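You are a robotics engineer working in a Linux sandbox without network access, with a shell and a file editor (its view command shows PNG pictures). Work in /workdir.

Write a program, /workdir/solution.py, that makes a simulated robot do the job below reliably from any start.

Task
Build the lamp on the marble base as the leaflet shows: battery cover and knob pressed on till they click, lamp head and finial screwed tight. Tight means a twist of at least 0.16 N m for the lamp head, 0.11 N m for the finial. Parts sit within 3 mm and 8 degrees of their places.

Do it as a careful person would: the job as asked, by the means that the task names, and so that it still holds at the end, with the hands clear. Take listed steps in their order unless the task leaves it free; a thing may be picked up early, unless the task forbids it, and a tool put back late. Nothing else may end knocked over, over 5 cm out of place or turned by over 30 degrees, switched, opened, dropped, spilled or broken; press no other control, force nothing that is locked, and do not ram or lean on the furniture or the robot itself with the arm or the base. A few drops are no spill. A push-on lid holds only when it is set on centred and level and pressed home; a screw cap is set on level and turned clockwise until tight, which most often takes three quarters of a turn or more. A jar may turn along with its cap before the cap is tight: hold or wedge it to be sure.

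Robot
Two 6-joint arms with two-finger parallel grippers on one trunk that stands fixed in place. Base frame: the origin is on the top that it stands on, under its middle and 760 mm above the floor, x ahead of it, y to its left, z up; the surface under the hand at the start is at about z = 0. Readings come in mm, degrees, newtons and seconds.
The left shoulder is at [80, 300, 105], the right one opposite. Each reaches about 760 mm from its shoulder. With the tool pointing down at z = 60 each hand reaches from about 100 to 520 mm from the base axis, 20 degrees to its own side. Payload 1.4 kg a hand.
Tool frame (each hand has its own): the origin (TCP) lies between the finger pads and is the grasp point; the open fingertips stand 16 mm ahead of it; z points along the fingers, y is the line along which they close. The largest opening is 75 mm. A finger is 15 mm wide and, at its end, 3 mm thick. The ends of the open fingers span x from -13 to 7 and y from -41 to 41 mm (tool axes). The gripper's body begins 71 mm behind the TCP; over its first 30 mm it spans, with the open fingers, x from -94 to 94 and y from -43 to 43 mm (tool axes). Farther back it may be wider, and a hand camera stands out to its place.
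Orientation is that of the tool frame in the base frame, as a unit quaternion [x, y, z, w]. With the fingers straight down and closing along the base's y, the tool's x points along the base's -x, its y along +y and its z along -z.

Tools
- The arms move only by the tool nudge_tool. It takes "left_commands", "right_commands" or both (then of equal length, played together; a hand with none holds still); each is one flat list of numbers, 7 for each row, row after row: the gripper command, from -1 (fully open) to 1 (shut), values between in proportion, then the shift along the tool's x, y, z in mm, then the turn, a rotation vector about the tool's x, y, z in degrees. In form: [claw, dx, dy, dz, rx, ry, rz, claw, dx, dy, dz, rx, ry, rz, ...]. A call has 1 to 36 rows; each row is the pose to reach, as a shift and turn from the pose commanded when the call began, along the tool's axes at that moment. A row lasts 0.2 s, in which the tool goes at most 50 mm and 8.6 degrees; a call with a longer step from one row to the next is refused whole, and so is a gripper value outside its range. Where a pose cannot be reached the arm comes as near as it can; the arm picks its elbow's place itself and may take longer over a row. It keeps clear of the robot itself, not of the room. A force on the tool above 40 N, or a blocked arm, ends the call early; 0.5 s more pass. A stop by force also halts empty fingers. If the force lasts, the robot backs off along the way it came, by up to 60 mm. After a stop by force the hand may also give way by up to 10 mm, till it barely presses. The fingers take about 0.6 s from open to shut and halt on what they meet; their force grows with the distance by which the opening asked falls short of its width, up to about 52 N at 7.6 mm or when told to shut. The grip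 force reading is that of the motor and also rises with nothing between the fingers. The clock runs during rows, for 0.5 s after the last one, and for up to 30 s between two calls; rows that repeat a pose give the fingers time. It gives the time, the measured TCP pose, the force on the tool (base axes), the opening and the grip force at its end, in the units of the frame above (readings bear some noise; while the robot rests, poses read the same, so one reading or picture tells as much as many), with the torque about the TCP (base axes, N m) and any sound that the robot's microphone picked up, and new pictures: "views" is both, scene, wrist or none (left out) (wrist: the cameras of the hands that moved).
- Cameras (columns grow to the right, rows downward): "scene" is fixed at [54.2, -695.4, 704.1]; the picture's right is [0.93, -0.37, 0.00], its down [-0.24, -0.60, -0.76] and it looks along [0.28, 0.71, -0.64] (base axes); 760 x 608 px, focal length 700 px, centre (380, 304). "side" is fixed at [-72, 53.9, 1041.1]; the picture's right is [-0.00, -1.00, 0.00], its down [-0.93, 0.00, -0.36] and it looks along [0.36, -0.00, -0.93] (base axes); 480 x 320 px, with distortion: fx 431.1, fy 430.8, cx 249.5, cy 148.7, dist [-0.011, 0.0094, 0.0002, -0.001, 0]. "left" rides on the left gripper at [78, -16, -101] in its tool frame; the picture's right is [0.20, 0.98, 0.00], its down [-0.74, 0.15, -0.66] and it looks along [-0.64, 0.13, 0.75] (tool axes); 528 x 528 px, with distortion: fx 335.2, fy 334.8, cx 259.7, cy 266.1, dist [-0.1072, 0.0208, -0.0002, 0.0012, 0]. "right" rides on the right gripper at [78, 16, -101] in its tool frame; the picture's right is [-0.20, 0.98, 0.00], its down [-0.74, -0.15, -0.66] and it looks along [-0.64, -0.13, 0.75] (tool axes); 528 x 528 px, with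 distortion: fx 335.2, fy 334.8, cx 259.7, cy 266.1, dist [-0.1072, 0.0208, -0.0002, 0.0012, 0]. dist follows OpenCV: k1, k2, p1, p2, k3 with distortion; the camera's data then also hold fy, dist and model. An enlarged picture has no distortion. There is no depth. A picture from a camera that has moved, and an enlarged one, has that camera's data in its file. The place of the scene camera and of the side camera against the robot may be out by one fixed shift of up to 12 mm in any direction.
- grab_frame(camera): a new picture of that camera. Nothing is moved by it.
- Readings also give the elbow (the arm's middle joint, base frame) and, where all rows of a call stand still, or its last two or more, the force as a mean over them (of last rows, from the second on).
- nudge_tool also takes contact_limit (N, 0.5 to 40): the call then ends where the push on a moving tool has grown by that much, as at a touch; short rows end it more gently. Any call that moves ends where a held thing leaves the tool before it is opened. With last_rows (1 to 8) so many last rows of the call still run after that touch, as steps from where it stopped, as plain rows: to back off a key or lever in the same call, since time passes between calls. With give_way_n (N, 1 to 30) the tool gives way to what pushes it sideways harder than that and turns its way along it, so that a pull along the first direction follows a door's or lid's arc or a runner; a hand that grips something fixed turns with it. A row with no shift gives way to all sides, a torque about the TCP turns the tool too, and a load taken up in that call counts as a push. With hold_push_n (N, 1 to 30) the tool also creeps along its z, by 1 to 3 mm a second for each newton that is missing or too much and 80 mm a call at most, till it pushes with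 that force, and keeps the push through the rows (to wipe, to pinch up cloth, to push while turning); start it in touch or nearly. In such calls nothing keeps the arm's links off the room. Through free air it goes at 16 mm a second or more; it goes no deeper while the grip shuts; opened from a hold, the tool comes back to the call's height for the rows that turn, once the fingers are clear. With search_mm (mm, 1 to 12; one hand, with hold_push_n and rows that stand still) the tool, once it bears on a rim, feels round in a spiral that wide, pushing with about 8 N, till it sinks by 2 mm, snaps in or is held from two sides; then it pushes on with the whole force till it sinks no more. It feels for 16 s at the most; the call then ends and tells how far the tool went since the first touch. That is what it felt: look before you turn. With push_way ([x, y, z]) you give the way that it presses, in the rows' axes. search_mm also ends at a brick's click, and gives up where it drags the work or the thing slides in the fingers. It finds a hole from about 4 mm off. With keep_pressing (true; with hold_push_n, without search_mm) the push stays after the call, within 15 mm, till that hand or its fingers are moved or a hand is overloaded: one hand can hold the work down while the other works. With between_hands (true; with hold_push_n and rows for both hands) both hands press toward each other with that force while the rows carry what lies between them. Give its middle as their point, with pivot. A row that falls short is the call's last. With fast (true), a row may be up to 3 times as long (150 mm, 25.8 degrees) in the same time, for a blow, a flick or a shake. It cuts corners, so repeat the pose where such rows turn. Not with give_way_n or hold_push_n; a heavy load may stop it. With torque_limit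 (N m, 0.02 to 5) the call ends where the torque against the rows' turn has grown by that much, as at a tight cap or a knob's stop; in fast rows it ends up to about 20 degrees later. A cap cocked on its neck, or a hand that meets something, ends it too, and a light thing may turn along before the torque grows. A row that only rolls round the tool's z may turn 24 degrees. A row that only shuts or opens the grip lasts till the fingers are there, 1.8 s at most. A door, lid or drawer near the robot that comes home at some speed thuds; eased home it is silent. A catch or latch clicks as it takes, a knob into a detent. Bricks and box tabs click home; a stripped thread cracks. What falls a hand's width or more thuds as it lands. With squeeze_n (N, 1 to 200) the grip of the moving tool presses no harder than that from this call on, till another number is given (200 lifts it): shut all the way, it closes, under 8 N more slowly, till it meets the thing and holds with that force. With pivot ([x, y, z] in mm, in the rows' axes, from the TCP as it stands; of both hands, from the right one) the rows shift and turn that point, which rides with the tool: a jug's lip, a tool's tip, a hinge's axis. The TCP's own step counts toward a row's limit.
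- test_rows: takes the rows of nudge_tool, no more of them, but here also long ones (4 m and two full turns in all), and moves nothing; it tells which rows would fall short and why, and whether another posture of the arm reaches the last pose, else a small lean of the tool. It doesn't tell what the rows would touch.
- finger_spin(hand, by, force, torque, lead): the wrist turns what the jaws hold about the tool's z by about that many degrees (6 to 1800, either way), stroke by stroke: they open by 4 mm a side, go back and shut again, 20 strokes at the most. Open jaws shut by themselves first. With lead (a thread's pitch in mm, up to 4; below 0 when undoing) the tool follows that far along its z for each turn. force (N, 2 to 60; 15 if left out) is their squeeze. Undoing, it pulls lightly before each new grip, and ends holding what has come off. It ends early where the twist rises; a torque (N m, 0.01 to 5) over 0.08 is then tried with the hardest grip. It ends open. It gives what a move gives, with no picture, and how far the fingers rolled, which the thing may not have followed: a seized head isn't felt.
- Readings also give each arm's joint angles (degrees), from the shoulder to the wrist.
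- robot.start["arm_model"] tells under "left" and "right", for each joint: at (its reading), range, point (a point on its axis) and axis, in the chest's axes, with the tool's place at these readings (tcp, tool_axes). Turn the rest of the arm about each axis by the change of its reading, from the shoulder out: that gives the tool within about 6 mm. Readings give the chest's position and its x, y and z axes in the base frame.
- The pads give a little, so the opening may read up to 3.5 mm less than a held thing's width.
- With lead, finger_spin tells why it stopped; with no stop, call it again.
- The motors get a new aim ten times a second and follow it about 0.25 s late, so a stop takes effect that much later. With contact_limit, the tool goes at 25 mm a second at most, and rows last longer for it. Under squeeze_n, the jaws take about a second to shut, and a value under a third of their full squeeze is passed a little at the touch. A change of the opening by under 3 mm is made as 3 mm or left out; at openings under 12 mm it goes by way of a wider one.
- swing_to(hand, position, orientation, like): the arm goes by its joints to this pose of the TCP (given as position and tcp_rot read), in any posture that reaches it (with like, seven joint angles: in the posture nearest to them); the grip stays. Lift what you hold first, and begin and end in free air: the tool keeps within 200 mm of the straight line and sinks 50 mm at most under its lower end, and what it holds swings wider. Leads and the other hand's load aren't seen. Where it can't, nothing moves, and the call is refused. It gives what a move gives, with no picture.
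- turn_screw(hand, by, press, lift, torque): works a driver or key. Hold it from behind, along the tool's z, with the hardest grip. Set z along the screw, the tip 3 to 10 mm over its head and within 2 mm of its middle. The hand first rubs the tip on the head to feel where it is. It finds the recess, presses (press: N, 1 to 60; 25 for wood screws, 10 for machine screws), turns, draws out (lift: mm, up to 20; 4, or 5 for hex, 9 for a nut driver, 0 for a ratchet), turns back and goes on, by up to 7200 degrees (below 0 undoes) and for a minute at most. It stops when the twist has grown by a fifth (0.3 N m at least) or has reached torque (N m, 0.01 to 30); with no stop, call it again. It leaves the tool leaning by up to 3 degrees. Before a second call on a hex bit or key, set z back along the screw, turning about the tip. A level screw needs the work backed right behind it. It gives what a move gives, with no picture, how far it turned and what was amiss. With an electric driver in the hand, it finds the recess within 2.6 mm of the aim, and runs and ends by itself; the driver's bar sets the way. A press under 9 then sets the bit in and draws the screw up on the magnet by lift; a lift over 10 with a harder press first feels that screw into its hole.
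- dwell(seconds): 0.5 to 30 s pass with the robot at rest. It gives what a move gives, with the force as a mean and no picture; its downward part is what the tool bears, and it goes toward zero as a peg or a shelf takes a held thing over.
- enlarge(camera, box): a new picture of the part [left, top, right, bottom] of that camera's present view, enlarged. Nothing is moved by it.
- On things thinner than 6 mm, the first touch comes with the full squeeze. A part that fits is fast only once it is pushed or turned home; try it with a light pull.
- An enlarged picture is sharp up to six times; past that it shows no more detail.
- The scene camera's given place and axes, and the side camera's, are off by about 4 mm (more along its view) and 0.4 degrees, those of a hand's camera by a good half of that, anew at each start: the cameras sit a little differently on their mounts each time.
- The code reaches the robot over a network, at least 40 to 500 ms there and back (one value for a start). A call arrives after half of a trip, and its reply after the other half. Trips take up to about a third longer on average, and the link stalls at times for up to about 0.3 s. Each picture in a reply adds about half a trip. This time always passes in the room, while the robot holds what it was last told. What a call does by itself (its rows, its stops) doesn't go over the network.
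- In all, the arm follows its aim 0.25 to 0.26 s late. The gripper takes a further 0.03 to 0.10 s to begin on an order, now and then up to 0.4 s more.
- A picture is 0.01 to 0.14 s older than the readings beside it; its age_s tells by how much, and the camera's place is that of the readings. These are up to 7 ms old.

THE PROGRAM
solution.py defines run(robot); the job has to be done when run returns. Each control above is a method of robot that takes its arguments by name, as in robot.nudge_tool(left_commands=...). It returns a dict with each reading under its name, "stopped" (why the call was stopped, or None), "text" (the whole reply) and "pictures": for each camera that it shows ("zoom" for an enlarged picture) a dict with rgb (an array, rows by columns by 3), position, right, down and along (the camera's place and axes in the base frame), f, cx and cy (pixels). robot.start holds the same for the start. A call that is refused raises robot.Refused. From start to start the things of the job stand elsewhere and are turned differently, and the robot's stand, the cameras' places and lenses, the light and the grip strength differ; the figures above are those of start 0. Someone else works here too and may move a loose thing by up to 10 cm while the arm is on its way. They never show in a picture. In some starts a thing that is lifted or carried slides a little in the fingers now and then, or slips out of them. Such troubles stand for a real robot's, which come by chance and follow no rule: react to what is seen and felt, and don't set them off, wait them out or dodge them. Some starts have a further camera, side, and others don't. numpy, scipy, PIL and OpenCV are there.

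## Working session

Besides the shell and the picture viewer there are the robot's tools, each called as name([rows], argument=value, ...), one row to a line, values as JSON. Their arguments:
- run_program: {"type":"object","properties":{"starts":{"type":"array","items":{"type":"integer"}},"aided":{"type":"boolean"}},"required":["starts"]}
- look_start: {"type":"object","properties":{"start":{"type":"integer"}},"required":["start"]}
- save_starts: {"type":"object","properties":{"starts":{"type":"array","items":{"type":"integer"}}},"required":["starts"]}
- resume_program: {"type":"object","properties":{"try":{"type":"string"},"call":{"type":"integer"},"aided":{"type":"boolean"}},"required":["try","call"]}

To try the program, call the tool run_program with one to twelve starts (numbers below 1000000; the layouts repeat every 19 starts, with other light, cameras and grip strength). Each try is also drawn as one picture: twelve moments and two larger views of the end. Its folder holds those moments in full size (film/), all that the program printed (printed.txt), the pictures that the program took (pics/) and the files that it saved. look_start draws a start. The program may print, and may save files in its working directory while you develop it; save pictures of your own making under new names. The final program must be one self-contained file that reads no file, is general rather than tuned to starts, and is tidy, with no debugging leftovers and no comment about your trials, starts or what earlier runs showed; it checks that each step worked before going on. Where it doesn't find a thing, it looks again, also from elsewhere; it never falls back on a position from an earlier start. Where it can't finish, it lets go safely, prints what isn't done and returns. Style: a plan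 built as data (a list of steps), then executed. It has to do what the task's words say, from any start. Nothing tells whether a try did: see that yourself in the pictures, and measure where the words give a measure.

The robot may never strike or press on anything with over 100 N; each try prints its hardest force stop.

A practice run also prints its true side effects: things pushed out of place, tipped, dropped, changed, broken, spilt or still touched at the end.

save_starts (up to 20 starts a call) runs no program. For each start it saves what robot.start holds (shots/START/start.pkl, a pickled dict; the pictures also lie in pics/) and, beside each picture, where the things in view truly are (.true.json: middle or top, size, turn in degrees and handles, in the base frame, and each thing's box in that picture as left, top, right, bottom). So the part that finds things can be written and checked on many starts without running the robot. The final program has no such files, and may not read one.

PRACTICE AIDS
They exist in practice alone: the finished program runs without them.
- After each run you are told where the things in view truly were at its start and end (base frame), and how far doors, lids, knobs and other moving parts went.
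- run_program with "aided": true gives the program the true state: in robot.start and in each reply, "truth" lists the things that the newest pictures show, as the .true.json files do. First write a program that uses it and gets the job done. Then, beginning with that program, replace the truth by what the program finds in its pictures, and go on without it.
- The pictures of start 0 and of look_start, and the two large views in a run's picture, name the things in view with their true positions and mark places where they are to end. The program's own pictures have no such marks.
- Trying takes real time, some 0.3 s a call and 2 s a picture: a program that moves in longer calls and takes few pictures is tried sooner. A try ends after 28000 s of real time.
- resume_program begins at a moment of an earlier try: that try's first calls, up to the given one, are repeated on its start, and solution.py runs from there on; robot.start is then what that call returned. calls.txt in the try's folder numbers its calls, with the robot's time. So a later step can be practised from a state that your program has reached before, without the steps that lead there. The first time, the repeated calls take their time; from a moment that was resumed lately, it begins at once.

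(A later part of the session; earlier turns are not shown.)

View /workdir/dev/m1.png

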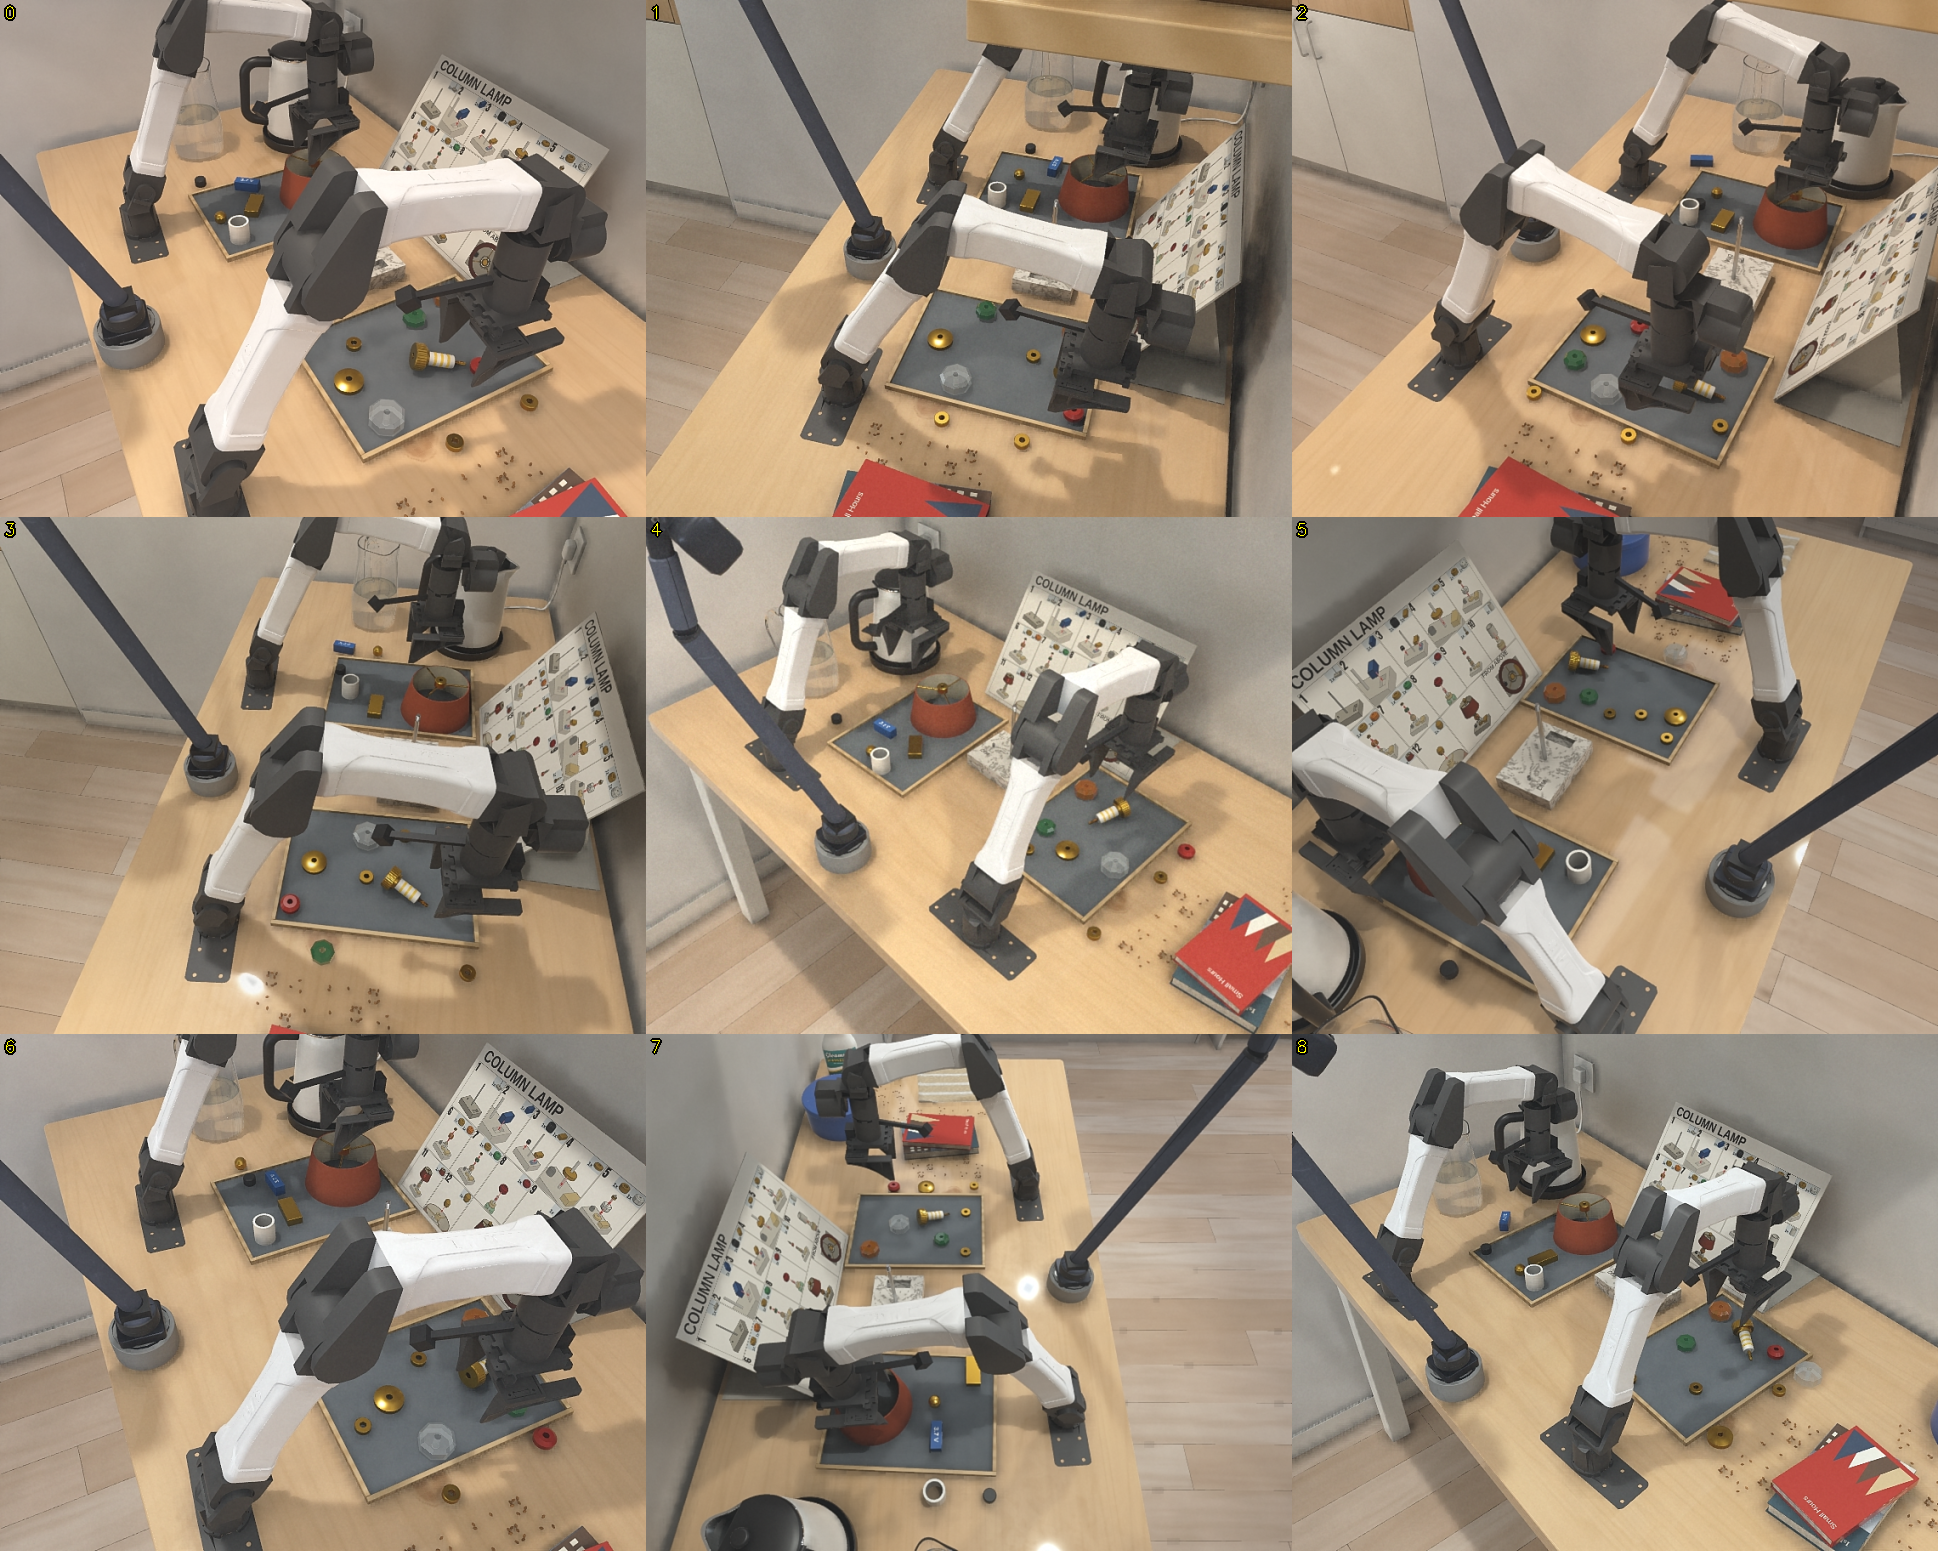

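View /workdir/dev/m3.png

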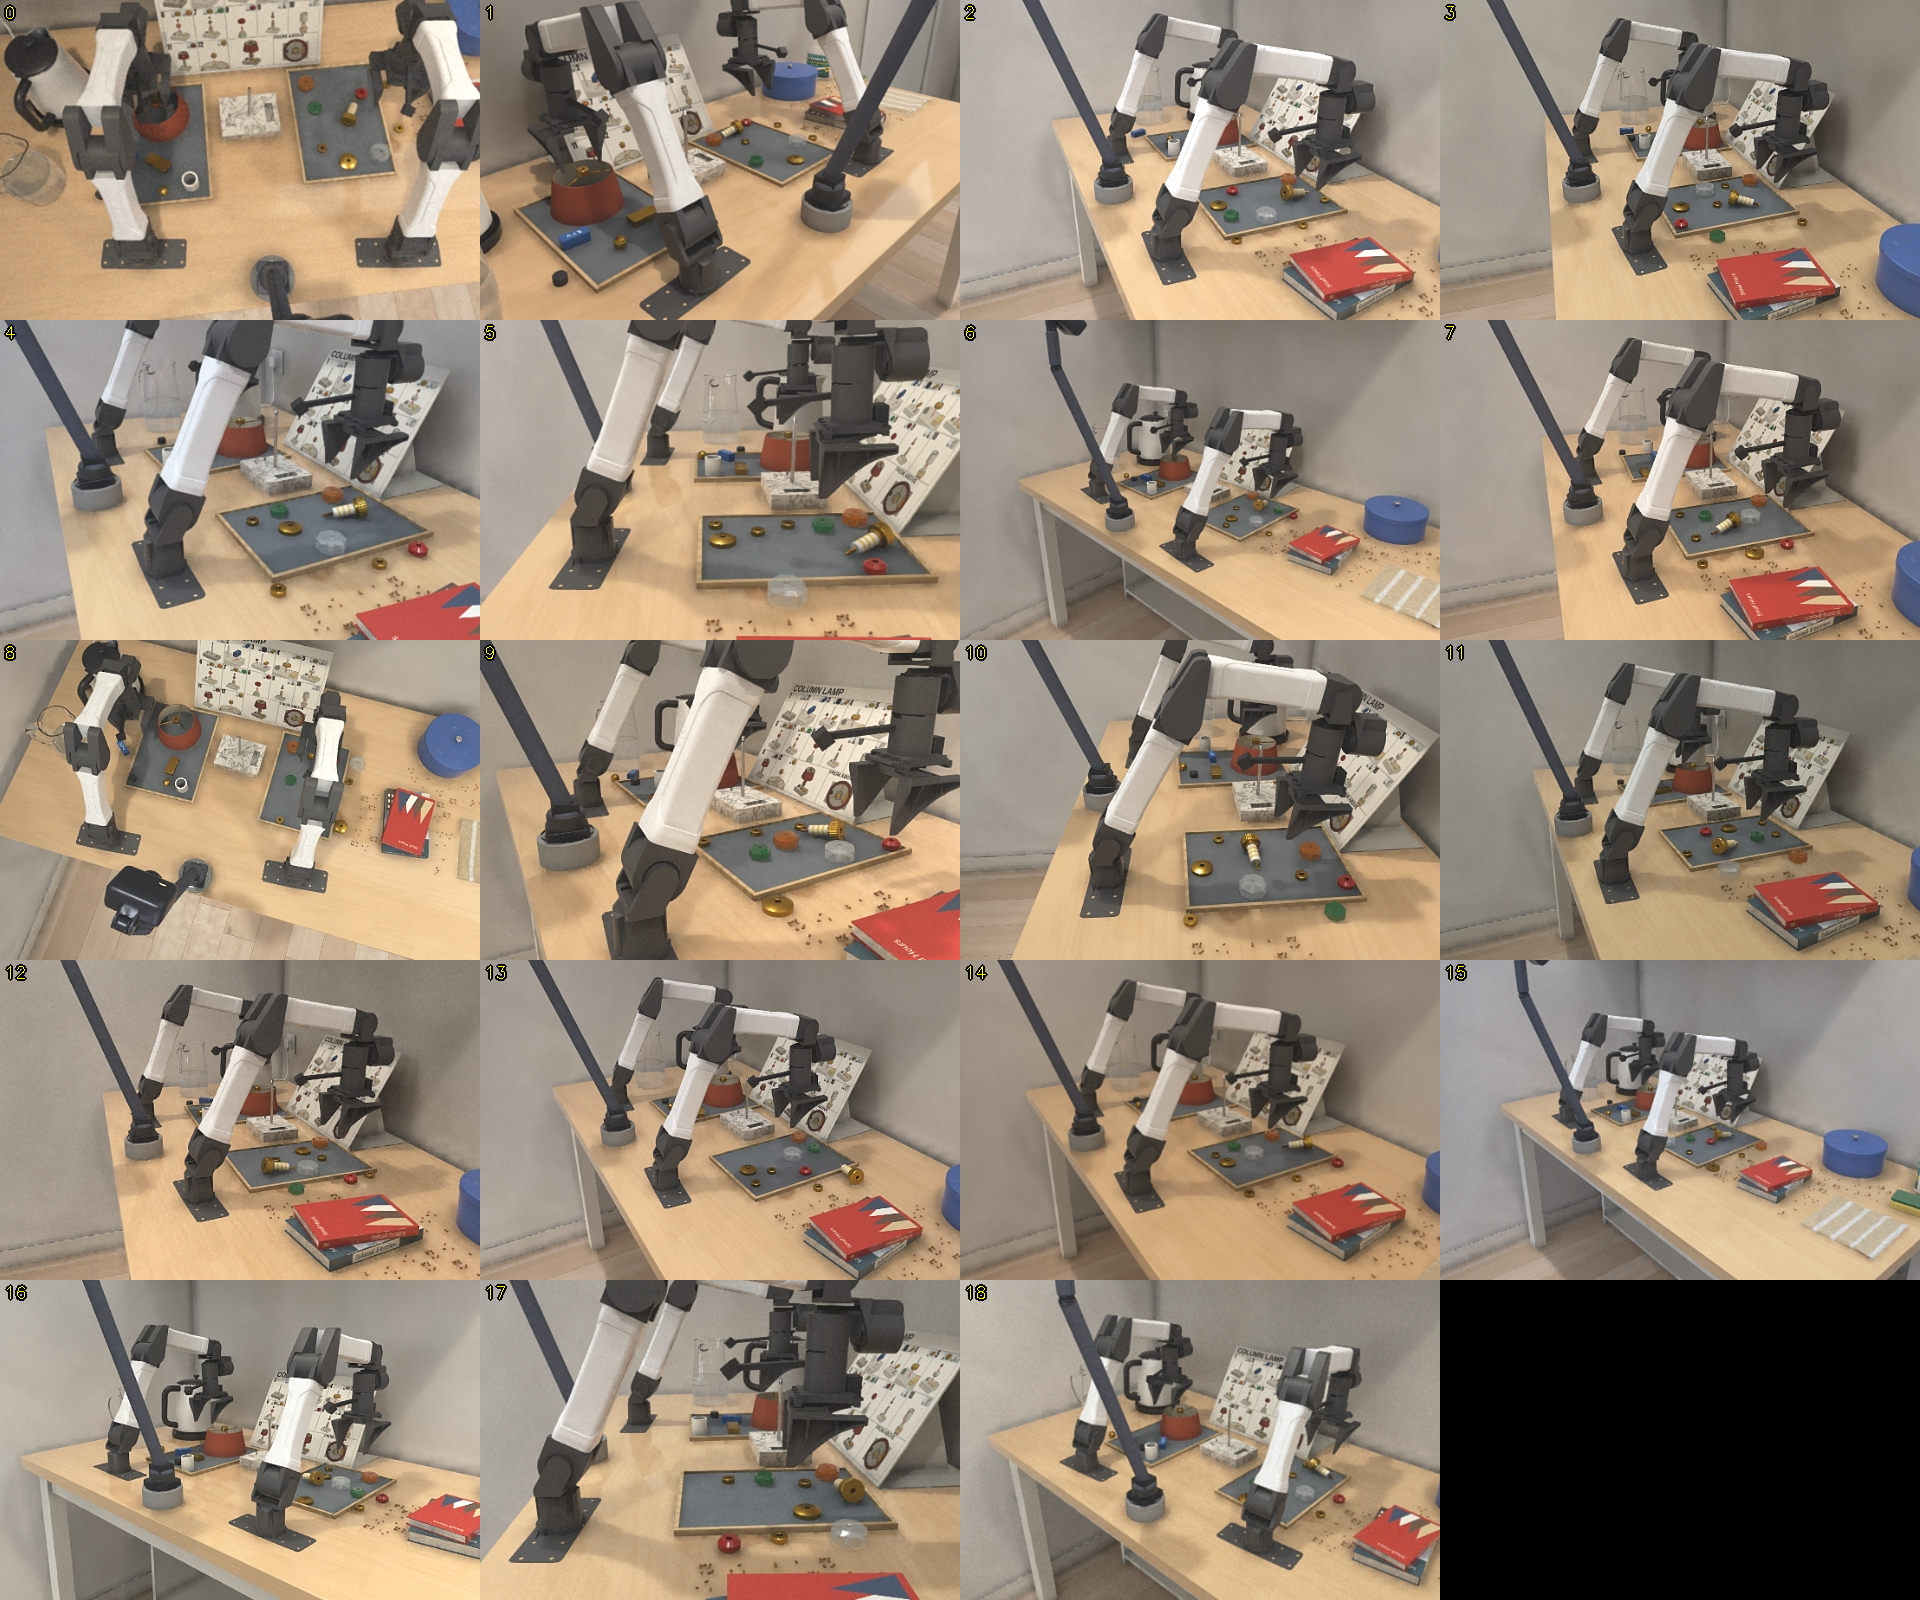

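```bash
cd /workdir; python3 - <<'E'
import json,pickle,collections,numpy as np
T=collections.defaultdict(list)
for i in range(19):
    d=json.load(open(f'shots/{i}/pics/000_scene.true.json'))
    for t in d['things']:
        T[t['name']].append((i,t['centre'],t['yaw'],t['tilt'],t['size']))
for n,v in T.items():
    print(n,v[0][4],len(v), set(tuple(x[4]) for x in v))
    print('   ',' '.join(f"{i}:({c[0]:.0f},{c[1]:.0f},{c[2]:.0f}|{y:.0f}{'/%d'%t if t else ''})" for i,c,y,t,s in v))
for i in range(19):
    d=pickle.load(open(f'shots/{i}/start.pkl','rb'))
    p=d['pictures']
    print(i,d['left_position'],d['right_position'],p['scene']['position'],p['scene']['f'],p['side']['position'] if 'side' in p else None,p['left']['f'],p['left']['rgb'].shape,p['right']['f'])
E
```

```text
column foot [44.0, 44.0, 12.0] 19 {(44.0, 44.0, 12.0)}
    0:(285,-199,11|-108) 1:(184,-163,11|-93) 2:(233,-160,11|-169) 3:(212,-191,11|-95) 4:(297,-290,11|-7) 5:(256,-265,11|39) 6:(322,-214,11|-92) 7:(323,-332,6|-11) 8:(244,-418,6|23) 9:(252,-282,6|85) 10:(244,-289,11|-160) 11:(399,-139,11|178) 12:(391,-174,11|-177) 13:(271,-336,11|-84) 14:(305,-286,11|-84) 15:(254,-397,6|-170) 16:(232,-266,11|-39) 17:(433,-270,11|-14) 18:(194,-181,11|118)
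clear block [52.0, 52.0, 26.0] 19 {(52.0, 52.0, 26.0)}
    0:(306,-280,18|-95) 1:(234,-246,18|-127) 2:(316,-256,18|-35) 3:(304,-139,18|-42) 4:(325,-376,18|107) 5:(341,-421,13|157) 6:(357,-300,18|50) 7:(390,-194,18|-16) 8:(465,-443,13|-171) 9:(419,-190,18|-103) 10:(335,-356,18|-60) 11:(303,-365,13|150) 12:(336,-292,18|-94) 13:(412,-322,18|-29) 14:(385,-281,18|-60) 15:(243,-164,18|-57) 16:(380,-277,18|-178) 17:(479,-347,13|50) 18:(297,-300,18|88)
spacer ring [24.0, 24.0, 10.0] 57 {(24.0, 24.0, 10.0)}
    0:(321,-136,10|-129) 0:(378,-343,5|149) 0:(510,-325,5|60) 1:(230,-317,5|-37) 1:(347,-162,10|-38) 1:(359,-326,5|-122) 2:(497,-228,10|134) 2:(385,-308,5|-91) 2:(216,-311,5|58) 3:(302,-218,10|145) 3:(453,-372,5|120) 3:(372,-131,10|28) 4:(246,-238,10|-20) 4:(371,-446,5|153) 4:(191,-437,5|29) 5:(314,-233,10|-147) 5:(367,-203,10|-56) 5:(242,-206,10|24) 6:(271,-244,10|-106) 6:(391,-162,10|77) 6:(348,-370,5|-55) 7:(196,-329,5|-172) 7:(232,-102,10|157) 7:(224,-229,10|9) 8:(401,-425,5|37) 8:(293,-321,10|-72) 8:(226,-222,10|-101) 9:(337,-38,10|6) 9:(228,-46,10|-44) 9:(431,-45,10|85) 10:(219,-420,5|-126) 10:(436,-322,10|170) 10:(284,-196,10|-39) 11:(504,-132,10|-87) 11:(501,-217,10|5) 11:(241,-256,10|-27) 12:(411,-237,10|-49) 12:(295,-202,10|-3) 12:(467,-362,5|28) 13:(259,-402,10|-122) 13:(393,-475,5|165) 13:(324,-365,10|71) 14:(294,-236,10|-9) 14:(423,-424,5|-100) 14:(283,-437,5|-115) 15:(257,-267,10|-37) 15:(392,-389,5|73) 15:(469,-152,10|114) 16:(416,-209,10|-8) 16:(293,-383,5|130) 16:(482,-173,10|30) 17:(448,-158,10|-78) 17:(383,-344,5|-125) 17:(310,-141,10|168) 18:(456,-230,10|-63) 18:(250,-367,5|124) 18:(376,-225,10|174)
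amber block [46.0, 46.0, 24.0] 19 {(46.0, 46.0, 24.0)}
    0:(505,-103,17|-84) 1:(408,-102,17|-93) 2:(464,-100,17|-89) 3:(447,-140,17|-50) 4:(441,-216,17|-102) 5:(486,-188,17|-86) 6:(504,-128,17|-20) 7:(459,-120,17|-94) 8:(481,-223,17|-95) 9:(362,-108,17|-162) 10:(471,-256,17|37) 11:(485,-352,12|-104) 12:(456,-154,17|-94) 13:(482,-241,17|-84) 14:(494,-201,17|73) 15:(490,-389,12|59) 16:(479,-310,17|165) 17:(495,-122,17|-86) 18:(450,-156,17|-127)
green block [38.0, 38.0, 20.0] 19 {(38.0, 38.0, 20.0)}
    0:(433,-123,15|26) 1:(247,-82,15|20) 2:(239,-227,15|174) 3:(233,-351,10|84) 4:(308,-227,15|49) 5:(425,-217,15|-102) 6:(490,-280,15|104) 7:(287,-142,15|-153) 8:(364,-234,15|122) 9:(298,-134,15|159) 10:(471,-417,10|40) 11:(442,-223,15|-89) 12:(265,-365,10|120) 13:(489,-315,15|18) 14:(360,-214,15|8) 15:(326,-185,15|168) 16:(355,-342,15|-66) 17:(376,-147,15|94) 18:(271,-163,15|-48)
red bead [32.0, 32.0, 18.0] 19 {(32.0, 32.0, 18.0)}
    0:(477,-250,14|95) 1:(428,-260,14|-72) 2:(293,-105,14|-119) 3:(177,-274,14|-118) 4:(454,-445,9|103) 5:(471,-359,15|171/3) 6:(505,-337,9|119) 7:(408,-334,9|-104) 8:(468,-368,14|-95) 9:(529,-193,14|-2) 10:(514,-351,14|-72) 11:(327,-153,14|-9) 12:(406,-369,9|83) 13:(400,-407,14|8) 14:(562,-407,9|167) 15:(370,-251,14|147) 16:(376,-400,9|89) 17:(313,-367,9|36) 18:(340,-380,9|-74)
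battery pack [20.0, 52.0, 22.0] 19 {(20.0, 52.0, 22.0)}
    0:(291,356,16|-123) 1:(297,384,16|-9) 2:(159,442,10|117/90) 3:(254,422,11|74) 4:(275,215,16|6) 5:(253,245,16|-145) 6:(289,302,16|9) 7:(311,335,16|-3) 8:(370,339,11|135) 9:(202,489,11|151) 10:(296,242,16|6) 11:(301,296,16|9) 12:(308,405,11|41) 13:(274,192,16|9) 14:(279,253,16|-18) 15:(291,248,16|8) 16:(289,276,16|64) 17:(317,278,16|-102) 18:(296,207,16|127)
diffuser tube [38.0, 38.0, 42.0] 19 {(38.0, 38.0, 42.0)}
    0:(230,194,26|-84) 1:(196,237,26|-93) 2:(229,225,26|-86) 3:(270,257,26|60) 4:(194,129,26|176) 5:(223,112,26|-86) 6:(235,171,26|-84) 7:(316,435,21|48) 8:(274,110,26|-93) 9:(255,369,26|-117) 10:(279,338,21|-120) 11:(246,165,26|-84) 12:(242,187,26|-95) 13:(220,61,26|-84) 14:(239,95,26|-71) 15:(246,141,26|-44) 16:(201,147,26|42) 17:(236,172,26|8) 18:(218,186,26|-96)
lampshade [150.0, 150.0, 87.0] 19 {(150.0, 150.0, 87.0)}
    0:(417,283,49|-84) 1:(394,296,49|-93) 2:(419,309,49|-86) 3:(457,207,49|-97) 4:(404,166,49|-87) 5:(412,195,49|-86) 6:(420,278,49|-87) 7:(432,267,49|-96) 8:(473,170,49|-93) 9:(396,360,49|-83) 10:(425,194,49|-87) 11:(433,255,49|-84) 12:(443,238,49|-95) 13:(406,150,49|-84) 14:(432,227,49|2) 15:(429,232,49|-88) 16:(414,205,49|-92) 17:(441,270,49|-84) 18:(419,235,49|-96)
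battery cover [29.0, 61.0, 16.0] 19 {(29.0, 61.0, 16.0)}
    0:(283,280,13|151) 1:(265,251,13|-5) 2:(296,248,13|2) 3:(326,208,13|-9) 4:(284,125,13|-43) 5:(289,135,13|2) 6:(295,218,13|-177) 7:(234,206,13|177) 8:(338,161,13|81) 9:(226,253,13|116) 10:(301,135,13|1) 11:(316,233,13|102) 12:(312,199,13|-7) 13:(287,64,13|-22) 14:(291,156,13|-5) 15:(304,175,13|0) 16:(283,209,13|179) 17:(320,206,13|4) 18:(248,316,13|157)
dimmer knob [24.0, 24.0, 17.0] 19 {(24.0, 24.0, 17.0)}
    0:(202,418,9|-60) 1:(229,453,9|99) 2:(229,279,14|-170) 3:(247,333,14|-46) 4:(224,327,9|139) 5:(292,340,9|-18) 6:(244,331,14|-83) 7:(220,443,9|-127) 8:(270,278,14|-61) 9:(194,411,14|-83) 10:(236,124,14|-141) 11:(198,385,9|6) 12:(245,408,9|-51) 13:(205,205,14|-84) 14:(226,279,14|-149) 15:(299,378,9|36) 16:(212,205,14|-25) 17:(267,345,14|124) 18:(239,241,14|120)
lamp head [40.0, 40.0, 82.0] 19 {(40.0, 40.0, 82.0)}
    0:(424,-219,19|-23/102) 1:(411,-162,19|25/102) 2:(443,-181,19|8/102) 3:(369,-245,19|-35/102) 4:(415,-290,19|159/102) 5:(476,-293,19|-150/102) 6:(480,-211,19|17/102) 7:(303,-216,19|-164/102) 8:(446,-315,19|-128/102) 9:(444,-96,19|125/102) 10:(351,-262,19|-86/102) 11:(347,-254,19|28/102) 12:(276,-261,19|-6/102) 13:(497,-456,17|3/96) 14:(518,-286,19|153/102) 15:(445,-246,19|-11/102) 16:(361,-189,19|73/102) 17:(509,-192,19|98/102) 18:(437,-290,19|-104/102)
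finial [23.0, 23.0, 23.0] 19 {(23.0, 23.0, 23.0)}
    0:(209,262,17|-108) 1:(225,335,17|98) 2:(246,331,17|112) 3:(336,411,12|-148) 4:(207,178,17|-10) 5:(187,250,17|-86) 6:(239,390,12|-28) 7:(313,267,17|134) 8:(277,163,17|18) 9:(150,480,12|89) 10:(205,172,17|-28) 11:(255,282,17|45) 12:(240,254,17|14) 13:(206,145,17|-53) 14:(216,217,17|-29) 15:(213,236,17|-123) 16:(267,369,12|-10) 17:(241,233,17|-156) 18:(247,399,12|-56)
lamp parts tray [240.0, 330.0, 11.0] 19 {(240.0, 330.0, 11.0)}
    0:(342,276,6|-84) 1:(319,300,6|-93) 2:(344,303,6|-86) 3:(384,253,6|-97) 4:(360,-293,6|-90) 5:(381,-268,6|-86) 6:(346,253,6|-84) 7:(357,275,6|-96) 8:(365,-285,6|-95) 9:(322,351,6|-83) 10:(373,-274,6|-88) 11:(358,247,6|-84) 12:(368,246,6|-95) 13:(380,-325,6|-84) 14:(414,-274,6|-84) 15:(373,-241,6|-88) 16:(368,-248,6|-89) 17:(366,263,6|-84) 18:(345,243,6|-96)
0 [397.9, 293.3, 112.6] [397.4, -293.7, 121.2] [  54.2 -695.4  704.1] 699.8 [ -72.    53.9 1041.1] 335.2 (528, 528, 3) 335.2
1 [397.8, 293.9, 109.1] [398.8, -293.7, 120.6] [ 421.2 -928.3  935.8] 835.2 [-369.1  696.6  517.4] 335.2 (528, 528, 3) 335.2
2 [397.8, 292.7, 113.2] [397.5, -293.5, 121.5] [ 691.8 -885.2  884.9] 835.2 [ -137.1 -1086.9   552.5] 335.2 (528, 528, 3) 335.2
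3 [398.1, 293.1, 112.4] [398.1, -293.5, 120.8] [ 244.9 -669.7  813.6] 627.2 [ -187.6 -1116.9   570.7] 335.2 (528, 528, 3) 335.2
4 [397.4, 293.5, 112.8] [398.0, -292.9, 121.2] [-432.2 -781.  1014.7] 835.2 [ -73.3 -913.9  410.3] 335.2 (528, 528, 3) 335.2
5 [397.5, 292.3, 115.5] [397.9, -293.3, 122.5] [-64.8 450.9 839.2] 688.9 [ 271.7 -929.4  321.7] 335.2 (528, 528, 3) 335.2
6 [398.1, 294.0, 112.7] [397.5, -293.3, 121.0] [  92.1 -643.   798.6] 736.1 [ -627.6 -1284.7   712.5] 335.2 (528, 528, 3) 335.2
7 [397.7, 291.9, 111.8] [396.7, -294.0, 121.6] [271.8 610.  909.9] 561.3 [ -153.2 -1077.2   552. ] 335.2 (528, 528, 3) 335.2
8 [396.5, 293.0, 104.0] [398.2, -293.3, 120.9] [-396.3 -836.8  962.2] 835.2 [-137.9 -182.1 1409.2] 335.2 (528, 528, 3) 335.2
9 [397.7, 292.3, 114.1] [398.6, -293.2, 120.7] [-249.6  669.8  717.4] 672.1 [ -19.1 -762.5  333.1] 335.2 (528, 528, 3) 335.2
10 [397.7, 292.6, 106.7] [397.3, -293.4, 120.3] [-73.3 525.6 846.9] 684.8 [ 216.2 -912.   521.8] 335.2 (528, 528, 3) 335.2
11 [396.6, 293.1, 114.8] [397.6, -293.5, 120.8] [-304.9  522.8  680.7] 769.4 [  -72.4 -1186.9   482.6] 335.2 (528, 528, 3) 335.2
12 [396.7, 292.1, 112.7] [398.1, -292.7, 120.5] [-519.4 -771.9  835. ] 835.2 [ -189.1 -1151.6   457.5] 335.2 (528, 528, 3) 335.2
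13 [387.0, 220.4, 122.7] [398.2, -294.0, 120.7] [-80.  243.5 922.9] 731.8 [ -173.5 -1245.6   613.9] 335.2 (528, 528, 3) 335.2
14 [397.2, 292.5, 112.6] [397.8, -293.2, 121.0] [ -13.2 -906.4 1119. ] 835.2 [ -179.3 -1219.8   544.5] 335.2 (528, 528, 3) 335.2
15 [399.4, 293.8, 114.9] [397.0, -292.7, 122.3] [  87.1 -606.6  901.8] 684.3 [ -615.1 -1376.1   687.6] 335.2 (528, 528, 3) 335.2
16 [396.9, 292.7, 112.6] [398.0, -293.4, 121.0] [-140.  -608.2  739.3] 730.1 [-623.6 -875.7  436.6] 335.2 (528, 528, 3) 335.2
17 [397.9, 292.8, 112.6] [397.7, -294.3, 121.4] [-170.6  332.7  875.6] 782.3 [ 318.7 -906.3  321.1] 335.2 (528, 528, 3) 335.2
18 [397.3, 293.7, 106.7] [398.2, -294.1, 120.3] [-49.9 594.9 819.9] 658.1 [-669.9 -705.8  676.6] 335.2 (528, 528, 3) 335.2
```

look_start(start=5)

```text
time_s: 0.0
left_position: [397.5, 292.3, 115.5]
left_tcp_rot: [-0.004, 1.0, -0.008, -0.005]
left_wrist_force: [0.8, -0.1, -1.0]
left_torque: [-0.02, 0.03, 0.0]
left_opening: 74.9
left_grip_force: 0.1
left_joint angles: [0.7, 25.1, 0.0, 76.1, 79.4, 89.1, 1.1]
left_elbow: [192.1, 298.0, 343.9]
right_position: [397.9, -293.3, 122.5]
right_tcp_rot: [0.003, 1.0, 0.007, -0.008]
right_wrist_force: [-1.2, 0.2, 0.6]
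right_torque: [0.02, 0.02, 0.02]
right_opening: 74.9
right_grip_force: 0.1
right_joint angles: [0.6, 25.6, 0.0, 73.9, 81.4, 89.2, 0.9]
right_elbow: [194.0, -298.9, 343.0]
chest position: [0.1, 0.1, 105.0]
chest axes: [[1.0, 0.0, 0.0], [0.0, 1.0, 0.0], [0.0, 0.0, 1.0]]
pictures: runs/002_start5/pics/000_scene.png, runs/002_start5/pics/000_right.png, runs/002_start5/pics/000_left.png, runs/002_start5/pics/000_side.png
```

View /workdir/runs/002_start5/pics/000_scene.png

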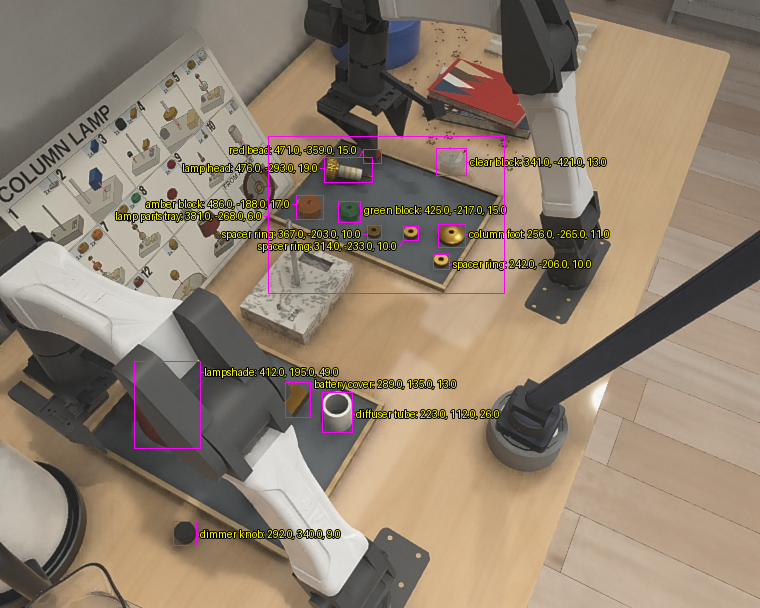

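```bash
cd /workdir; cat > solution.py <<'E'
import numpy as np, cv2
from scipy.spatial.transform import Rotation as Rot

def run(robot):
    print([m for m in dir(robot) if not m.startswith('__')])
    r = robot.nudge_tool(left_commands=[-1,0,0,-40,0,0,0, -1,0,0,-80,0,0,0, -1,0,0,-120,0,0,0, -1,0,0,-160,0,0,0],
                         right_commands=[-1,0,0,-40,0,0,0, -1,0,0,-80,0,0,0, -1,0,0,-120,0,0,0, -1,0,0,-160,0,0,0], views='both')
    print(r['text'])
    print({k:v for k,v in r.items() if k not in('pictures','text')})
    for box in ([0,80,300,320],[0,90,130,230],[100,60,230,200],[0,200,130,340],[100,160,300,280],[200,20,300,120]):
        z = robot.enlarge(camera='scene', box=box)
        print(z['text']); print({k:(v if k!='rgb' else v.shape) for k,v in z['pictures']['zoom'].items()})
    z = robot.enlarge(camera='left', box=[200,100,300,200])
    print(z['text']); print({k:(v if k!='rgb' else v.shape) for k,v in z['pictures']['zoom'].items()})
    z = robot.grab_frame(camera='left')
    print(z.keys(), z['text'])
    t = robot.test_rows(left_commands=[-1,0,-300,0,0,0,0, -1,-300,-300,0,0,0,0])
    print(t)
E
```

```text
(no output)
```

run_program(starts=[5], aided=true)

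```text
start 5: the program ran to its end; ended at 5 s after 10 calls; force stops 0; side effects: none; picture: runs/003_start5/film.png
truly, at the start (base frame, mm): column foot middle [256.0, -265.0, 11.0], turned 39.0 degrees; clear block middle [341.0, -421.0, 13.0], turned 157.0 degrees; spacer ring middle [314.0, -233.0, 10.0], turned -147.0 degrees; amber block middle [486.0, -188.0, 17.0], turned -86.0 degrees; spacer ring middle [367.0, -203.0, 10.0], turned -56.0 degrees; green block middle [425.0, -217.0, 15.0], turned -102.0 degrees; spacer ring middle [242.0, -206.0, 10.0], turned 24.0 degrees; red bead middle [471.0, -359.0, 15.0], turned 171.0 degrees; battery pack middle [253.0, 245.0, 16.0], turned -145.0 degrees; diffuser tube middle [223.0, 112.0, 26.0], turned -86.0 degrees; lampshade middle [412.0, 195.0, 49.0], turned -86.0 degrees; battery cover middle [289.0, 135.0, 13.0], turned 2.0 degrees; dimmer knob middle [292.0, 340.0, 9.0], turned -18.0 degrees; lamp head middle [476.0, -293.0, 19.0], turned -150.0 degrees; finial middle [187.0, 250.0, 17.0], turned -86.0 degrees; lamp parts tray middle [381.0, -268.0, 6.0], turned -86.0 degrees
truly, at the end (base frame, mm): column foot middle [256.0, -265.0, 11.0], turned 39.0 degrees; clear block middle [341.0, -421.0, 13.0], turned 157.0 degrees; spacer ring middle [314.0, -233.0, 10.0], turned -147.0 degrees; amber block middle [486.0, -188.0, 17.0], turned -86.0 degrees; spacer ring middle [367.0, -203.0, 10.0], turned -56.0 degrees; green block middle [425.0, -217.0, 15.0], turned -102.0 degrees; spacer ring middle [242.0, -206.0, 10.0], turned 24.0 degrees; red bead middle [471.0, -359.0, 15.0], turned 171.0 degrees; battery pack middle [253.0, 245.0, 16.0], turned -145.0 degrees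; diffuser tube middle [223.0, 112.0, 26.0], turned -86.0 degrees; lampshade middle [412.0, 195.0, 49.0], turned -86.0 degrees; battery cover middle [289.0, 135.0, 13.0], turned 2.0 degrees; dimmer knob middle [292.0, 340.0, 9.0], turned -18.0 degrees; lamp head middle [476.0, -293.0, 19.0], turned -150.0 degrees; finial middle [187.0, 250.0, 17.0], turned -86.0 degrees; lamp parts tray middle [381.0, -268.0, 6.0], turned -86.0 degrees
r); short by 230.0 mm and 0.0 degrees; no clear posture reaches the last pose from here)', 'left hand would fall short': 'row 1, 2 (row 1: joint 4 at its end (1 is at the shoulder); short by 230.0 mm and 0.0 degrees; no clear posture reaches the last pose from here)', 'truth': [{'name': 'column foot', 'centre': [256.0, -265.0, 11.0], 'size': [44.0, 44.0, 12.0], 'yaw': 39.0, 'tilt': 0, 'foot_top_z': [5.0, 17.0]}, {'name': 'clear block', 'centre': [341.0, -421.0, 13.0], 'size': [52.0, 52.0, 26.0], 'yaw': 157.0, 'tilt': 0, 'foot_top_z': [0.0, 26.0]}, {'name': 'spacer ring', 'centre': [314.0, -233.0, 10.0], 'size': [24.0, 24.0, 10.0], 'yaw': -147.0, 'tilt': 0, 'foot_top_z': [5.0, 15.0]}, {'name': 'amber block', 'centre': [486.0, -188.0, 17.0], 'size': [46.0, 46.0, 24.0], 'yaw': -86.0, 'tilt': 0, 'foot_top_z': [5.0, 29.0]}, {'name': 'spacer ring', 'centre': [367.0, -203.0, 10.0], 'size': [24.0, 24.0, 10.0], 'yaw': -56.0, 'tilt': 0, 'foot_top_z': [5.0, 15.0]}, {'name': 'green block', 'centre': [425.0, -217.0, 15.0], 'size': [38.0, 38.0, 20.0], 'yaw': -102.0, 'tilt': 0, 'foot_top_z': [5.0, 25.0]}, {'name': 'spacer ring', 'centre': [242.0, -206.0, 10.0], 'size': [24.0, 24.0, 10.0], 'yaw': 24.0, 'tilt': 0, 'foot_top_z': [5.0, 15.0]}, {'name': 'red bead', 'centre': [471.0, -359.0, 15.0], 'size': [32.0, 32.0, 18.0], 'yaw': 171.0, 'tilt': 3, 'foot_top_z':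 [5.0, 24.0]}, {'name': 'battery pack', 'centre': [253.0, 245.0, 16.0], 'size': [20.0, 52.0, 22.0], 'yaw': -145.0, 'tilt': 0, 'foot_top_z': [5.0, 27.0]}, {'name': 'diffuser tube', 'centre': [223.0, 112.0, 26.0], 'size': [38.0, 38.0, 42.0], 'yaw': -86.0, 'tilt': 0, 'foot_top_z': [5.0, 47.0]}, {'name': 'lampshade', 'centre': [412.0, 195.0, 49.0], 'size': [150.0, 150.0, 87.0], 'yaw': -86.0, 'tilt': 0, 'foot_top_z': [5.0, 92.0]}, {'name': 'battery cover', 'centre': [289.0, 135.0, 13.0], 'size': [29.0, 61.0, 16.0], 'yaw': 2.0, 'tilt': 0, 'foot_top_z': [5.0, 21.0]}, {'name': 'dimmer knob', 'centre': [292.0, 340.0, 9.0], 'size': [24.0, 24.0, 17.0], 'yaw': -18.0, 'tilt': 0, 'foot_top_z': [0.0, 17.0]}, {'name': 'lamp head', 'centre': [476.0, -293.0, 19.0], 'size': [40.0, 40.0, 82.0], 'yaw': -150.0, 'tilt': 102, 'foot_top_z': [-9.0, 47.0]}, {'name': 'finial', 'centre': [187.0, 250.0, 17.0], 'size': [23.0, 23.0, 23.0], 'yaw': -86.0, 'tilt': 0, 'foot_top_z': [5.0, 28.0]}, {'name': 'lamp parts tray', 'centre': [381.0, -268.0, 6.0], 'size': [240.0, 330.0, 11.0], 'yaw': -86.0, 'tilt': 0, 'foot_top_z': [0.0, 11.0]}], 'pictures': {}}
```

```bash
cd /workdir; ls -R runs/003_start5; cut -c1-600 runs/003_start5/printed.txt | head -60; cat runs/003_start5/calls.txt | cut -c1-200
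```

```text
runs/003_start5:
calls.txt
film
film.png
pics
printed.txt
solution.py

runs/003_start5/film:
00_0s.png
01_0s.png
02_0s.png
03_1s.png
04_1s.png
05_1s.png
06_1s.png
07_1s.png
08_1s.png
09_5s.png
10_5s.png
11_5s.png

runs/003_start5/pics:
000_left.json
000_left.png
000_right.json
000_right.png
000_scene.json
000_scene.png
000_side.json
000_side.png
001_left.json
001_left.png
001_right.json
001_right.png
001_scene.json
001_scene.png
002_zoom.json
002_zoom.png
003_zoom.json
003_zoom.png
004_zoom.json
004_zoom.png
005_zoom.json
005_zoom.png
006_zoom.json
006_zoom.png
007_zoom.json
007_zoom.png
008_zoom.json
008_zoom.png
009_left.json
009_left.png
['Refused', '_answer', '_n', 'start']
time_s: 1.1
left_position: [397.7, 292.7, 152.4]
left_tcp_rot: [-0.004, 1.0, -0.008, 0.003]
left_wrist_force: [-3.4, -0.4, -2.1]
left_torque: [0.01, -0.01, -0.01]
left_opening: 74.9
left_grip_force: 0.1
left_joint angles: [0.7, 25.3, 0.0, 67.3, 87.0, 89.1, 1.1]
left_elbow: [193.0, 298.3, 343.8]
left hand out of reach, approached as far as the arm can: row 1 (row 1: joint 4 at its end (1 is at the shoulder); short by 5.0 mm and 0.0 degrees)
right_position: [397.7, -293.2, 148.8]
right_tcp_rot: [0.003, 1.0, 0.007, -0.002]
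right_wrist_force: [-2.5, -0.3, -1.9]
right_torque: [0.0, -0.01, 0.02]
right_opening: 74.9
right_grip_force: 0.0
right_joint angles: [0.7, 25.7, 0.0, 67.4, 87.0, 89.2, 0.9]
right_elbow: [195.2, -298.2, 343.0]
right hand out of reach, approached as far as the arm can: row 1 (row 1: joint 4 at its end (1 is at the shoulder); short by 12.0 mm and 0.0 degrees)
left joints allow a turn about the tool's z of: [120.0, -120.0]
right joints allow a turn about the tool's z of: [120.0, -120.0]
chest position: [0.1, 0.1, 105.0]
chest axes: [[1.0, 0.0, 0.0], [0.0, 1.0, 0.0], [0.0, 0.0, 1.0]]
{'stopped': None, 'time_s': 1.1, 'left_position': [397.7, 292.7, 152.4], 'left_tcp_rot': [-0.004, 1.0, -0.008, 0.003], 'left_wrist_force': [-3.4, -0.4, -2.1], 'left_torque': [0.01, -0.01, -0.01], 'left_opening': 74.9, 'left_grip_force': 0.1, 'left_joint angles': [0.7, 25.3, 0.0, 67.3, 87.0, 89.1, 1.1], 'left_elbow': [193.0, 298.3, 343.8], 'left hand out of reach, approached as far as the arm can': 'row 1 (row 1: joint 4 at its end (1 is at the shoulder); short by 5.0 mm and 0.0 degrees)', 'right_position': [397.7, -293.2, 148.8], 'right_tcp_rot': [0.003, 1.0, 0.007, -0.002], 'right_wrist_force
2.53 times; it has an f, cx and cy of its own
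{'position': array([-64.8, 450.9, 839.2]), 'right': array([-0.8476, -0.5307,  0.    ]), 'down': array([-0.4215,  0.6733, -0.6075]), 'along': array([ 0.3224, -0.5149, -0.7943]), 'f': 1745.2, 'cx': 962.7, 'cy': 567.5, 'age_s': 0.027, 'rgb': (608, 760, 3)}
4.34 times; it has an f, cx and cy of its own
{'position': array([-64.8, 450.9, 839.2]), 'right': array([-0.8476, -0.5307,  0.    ]), 'down': array([-0.4215,  0.6733, -0.6075]), 'along': array([ 0.3224, -0.5149, -0.7943]), 'f': 2991.8, 'cx': 1650.3, 'cy': 929.4, 'age_s': 0.026, 'rgb': (608, 760, 3)}
4.34 times; it has an f, cx and cy of its own
{'position': array([-64.8, 450.9, 839.2]), 'right': array([-0.8476, -0.5307,  0.    ]), 'down': array([-0.4215,  0.6733, -0.6075]), 'along': array([ 0.3224, -0.5149, -0.7943]), 'f': 2991.8, 'cx': 1313.7, 'cy': 1059.7, 'age_s': 0.026, 'rgb': (608, 760, 3)}
4.34 times; it has an f, cx and cy of its own
{'position': array([-64.8, 450.9, 839.2]), 'right': array([-0.8476, -0.5307,  0.    ]), 'down': array([-0.4215,  0.6733, -0.6075]), 'along': array([ 0.3224, -0.5149, -0.7943]), 'f': 2991.8, 'cx': 1650.3, 'cy': 451.7, 'age_s': 0.049, 'rgb': (608, 760, 3)}
3.80 times; it has an f, cx and cy of its own
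{'position': array([-64.8, 450.9, 839.2]), 'right': array([-0.8476, -0.5307,  0.    ]), 'down': array([-0.4215,  0.6733, -0.6075]), 'along': array([ 0.3224, -0.5149, -0.7943]), 'f': 2617.8, 'cx': 1064.0, 'cy': 623.2, 'age_s': 0.038, 'rgb': (608, 760, 3)}
6.08 times; it has an f, cx and cy of its own
{'position': array([-64.8, 450.9, 839.2]), 'right': array([-0.8476, -0.5307,  0.    ]), 'down': array([-0.4215,  0.6733, -0.6075]), 'along': array([ 0.3224, -0.5149, -0.7943]), 'f': 4188.5, 'cx': 1170.4, 'cy': 1726.7, 'age_s': 0.037, 'rgb': (608, 760, 3)}
5.03 times; it has an f, cx and cy of its own
{'position': array([317.2, 278. , 253.9]), 'right': array([-0.2115,  0.9772, -0.0148]), 'down': array([0.7362, 0.1693, 0.6552]), 'along': array([ 0.6428,  0.1276, -0.7552]), 'f': 1685.7, 'cx': 314.9, 'cy': 862.0, 'age_s': 0.039, 'rgb': (528, 528, 3)}
dict_keys(['stopped', 'text', 'taken', 'truth', 'pictures']) taken
{'stopped': None, 'text': 'left hand would fall short: row 1, 2 (row 1: joint 4 at its end (1 is at the shoulder); short by 230.0 mm and 0.0 degrees; no clear posture reaches the last pose from here)', 'left hand would fall short': 'row 1, 2 (row 1: joint 4 at its end (1 is at the shoulder); short by 230.0 mm and 0.0 degrees; no clear posture reaches the last pose from here)', 'truth': [{'name': 'column foot', 'centre': [256.0, -265.0, 11.0], 'size': [44.0, 44.0, 12.0], 'yaw': 39.0, 'tilt': 0, 'foot_top_z': [5.0, 17.0]}, {'name': 'clear block', 'centre': [341.0, -421.0, 13.0], 'size': [52.0, 5
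1 1.1 s nudge_tool
2 1.8 s enlarge
3 2.2 s enlarge
4 2.6 s enlarge
5 3.0 s enlarge
6 3.4 s enlarge
7 3.8 s enlarge
8 4.2 s enlarge
9 4.6 s grab_frame
10 5.0 s test_rows
```

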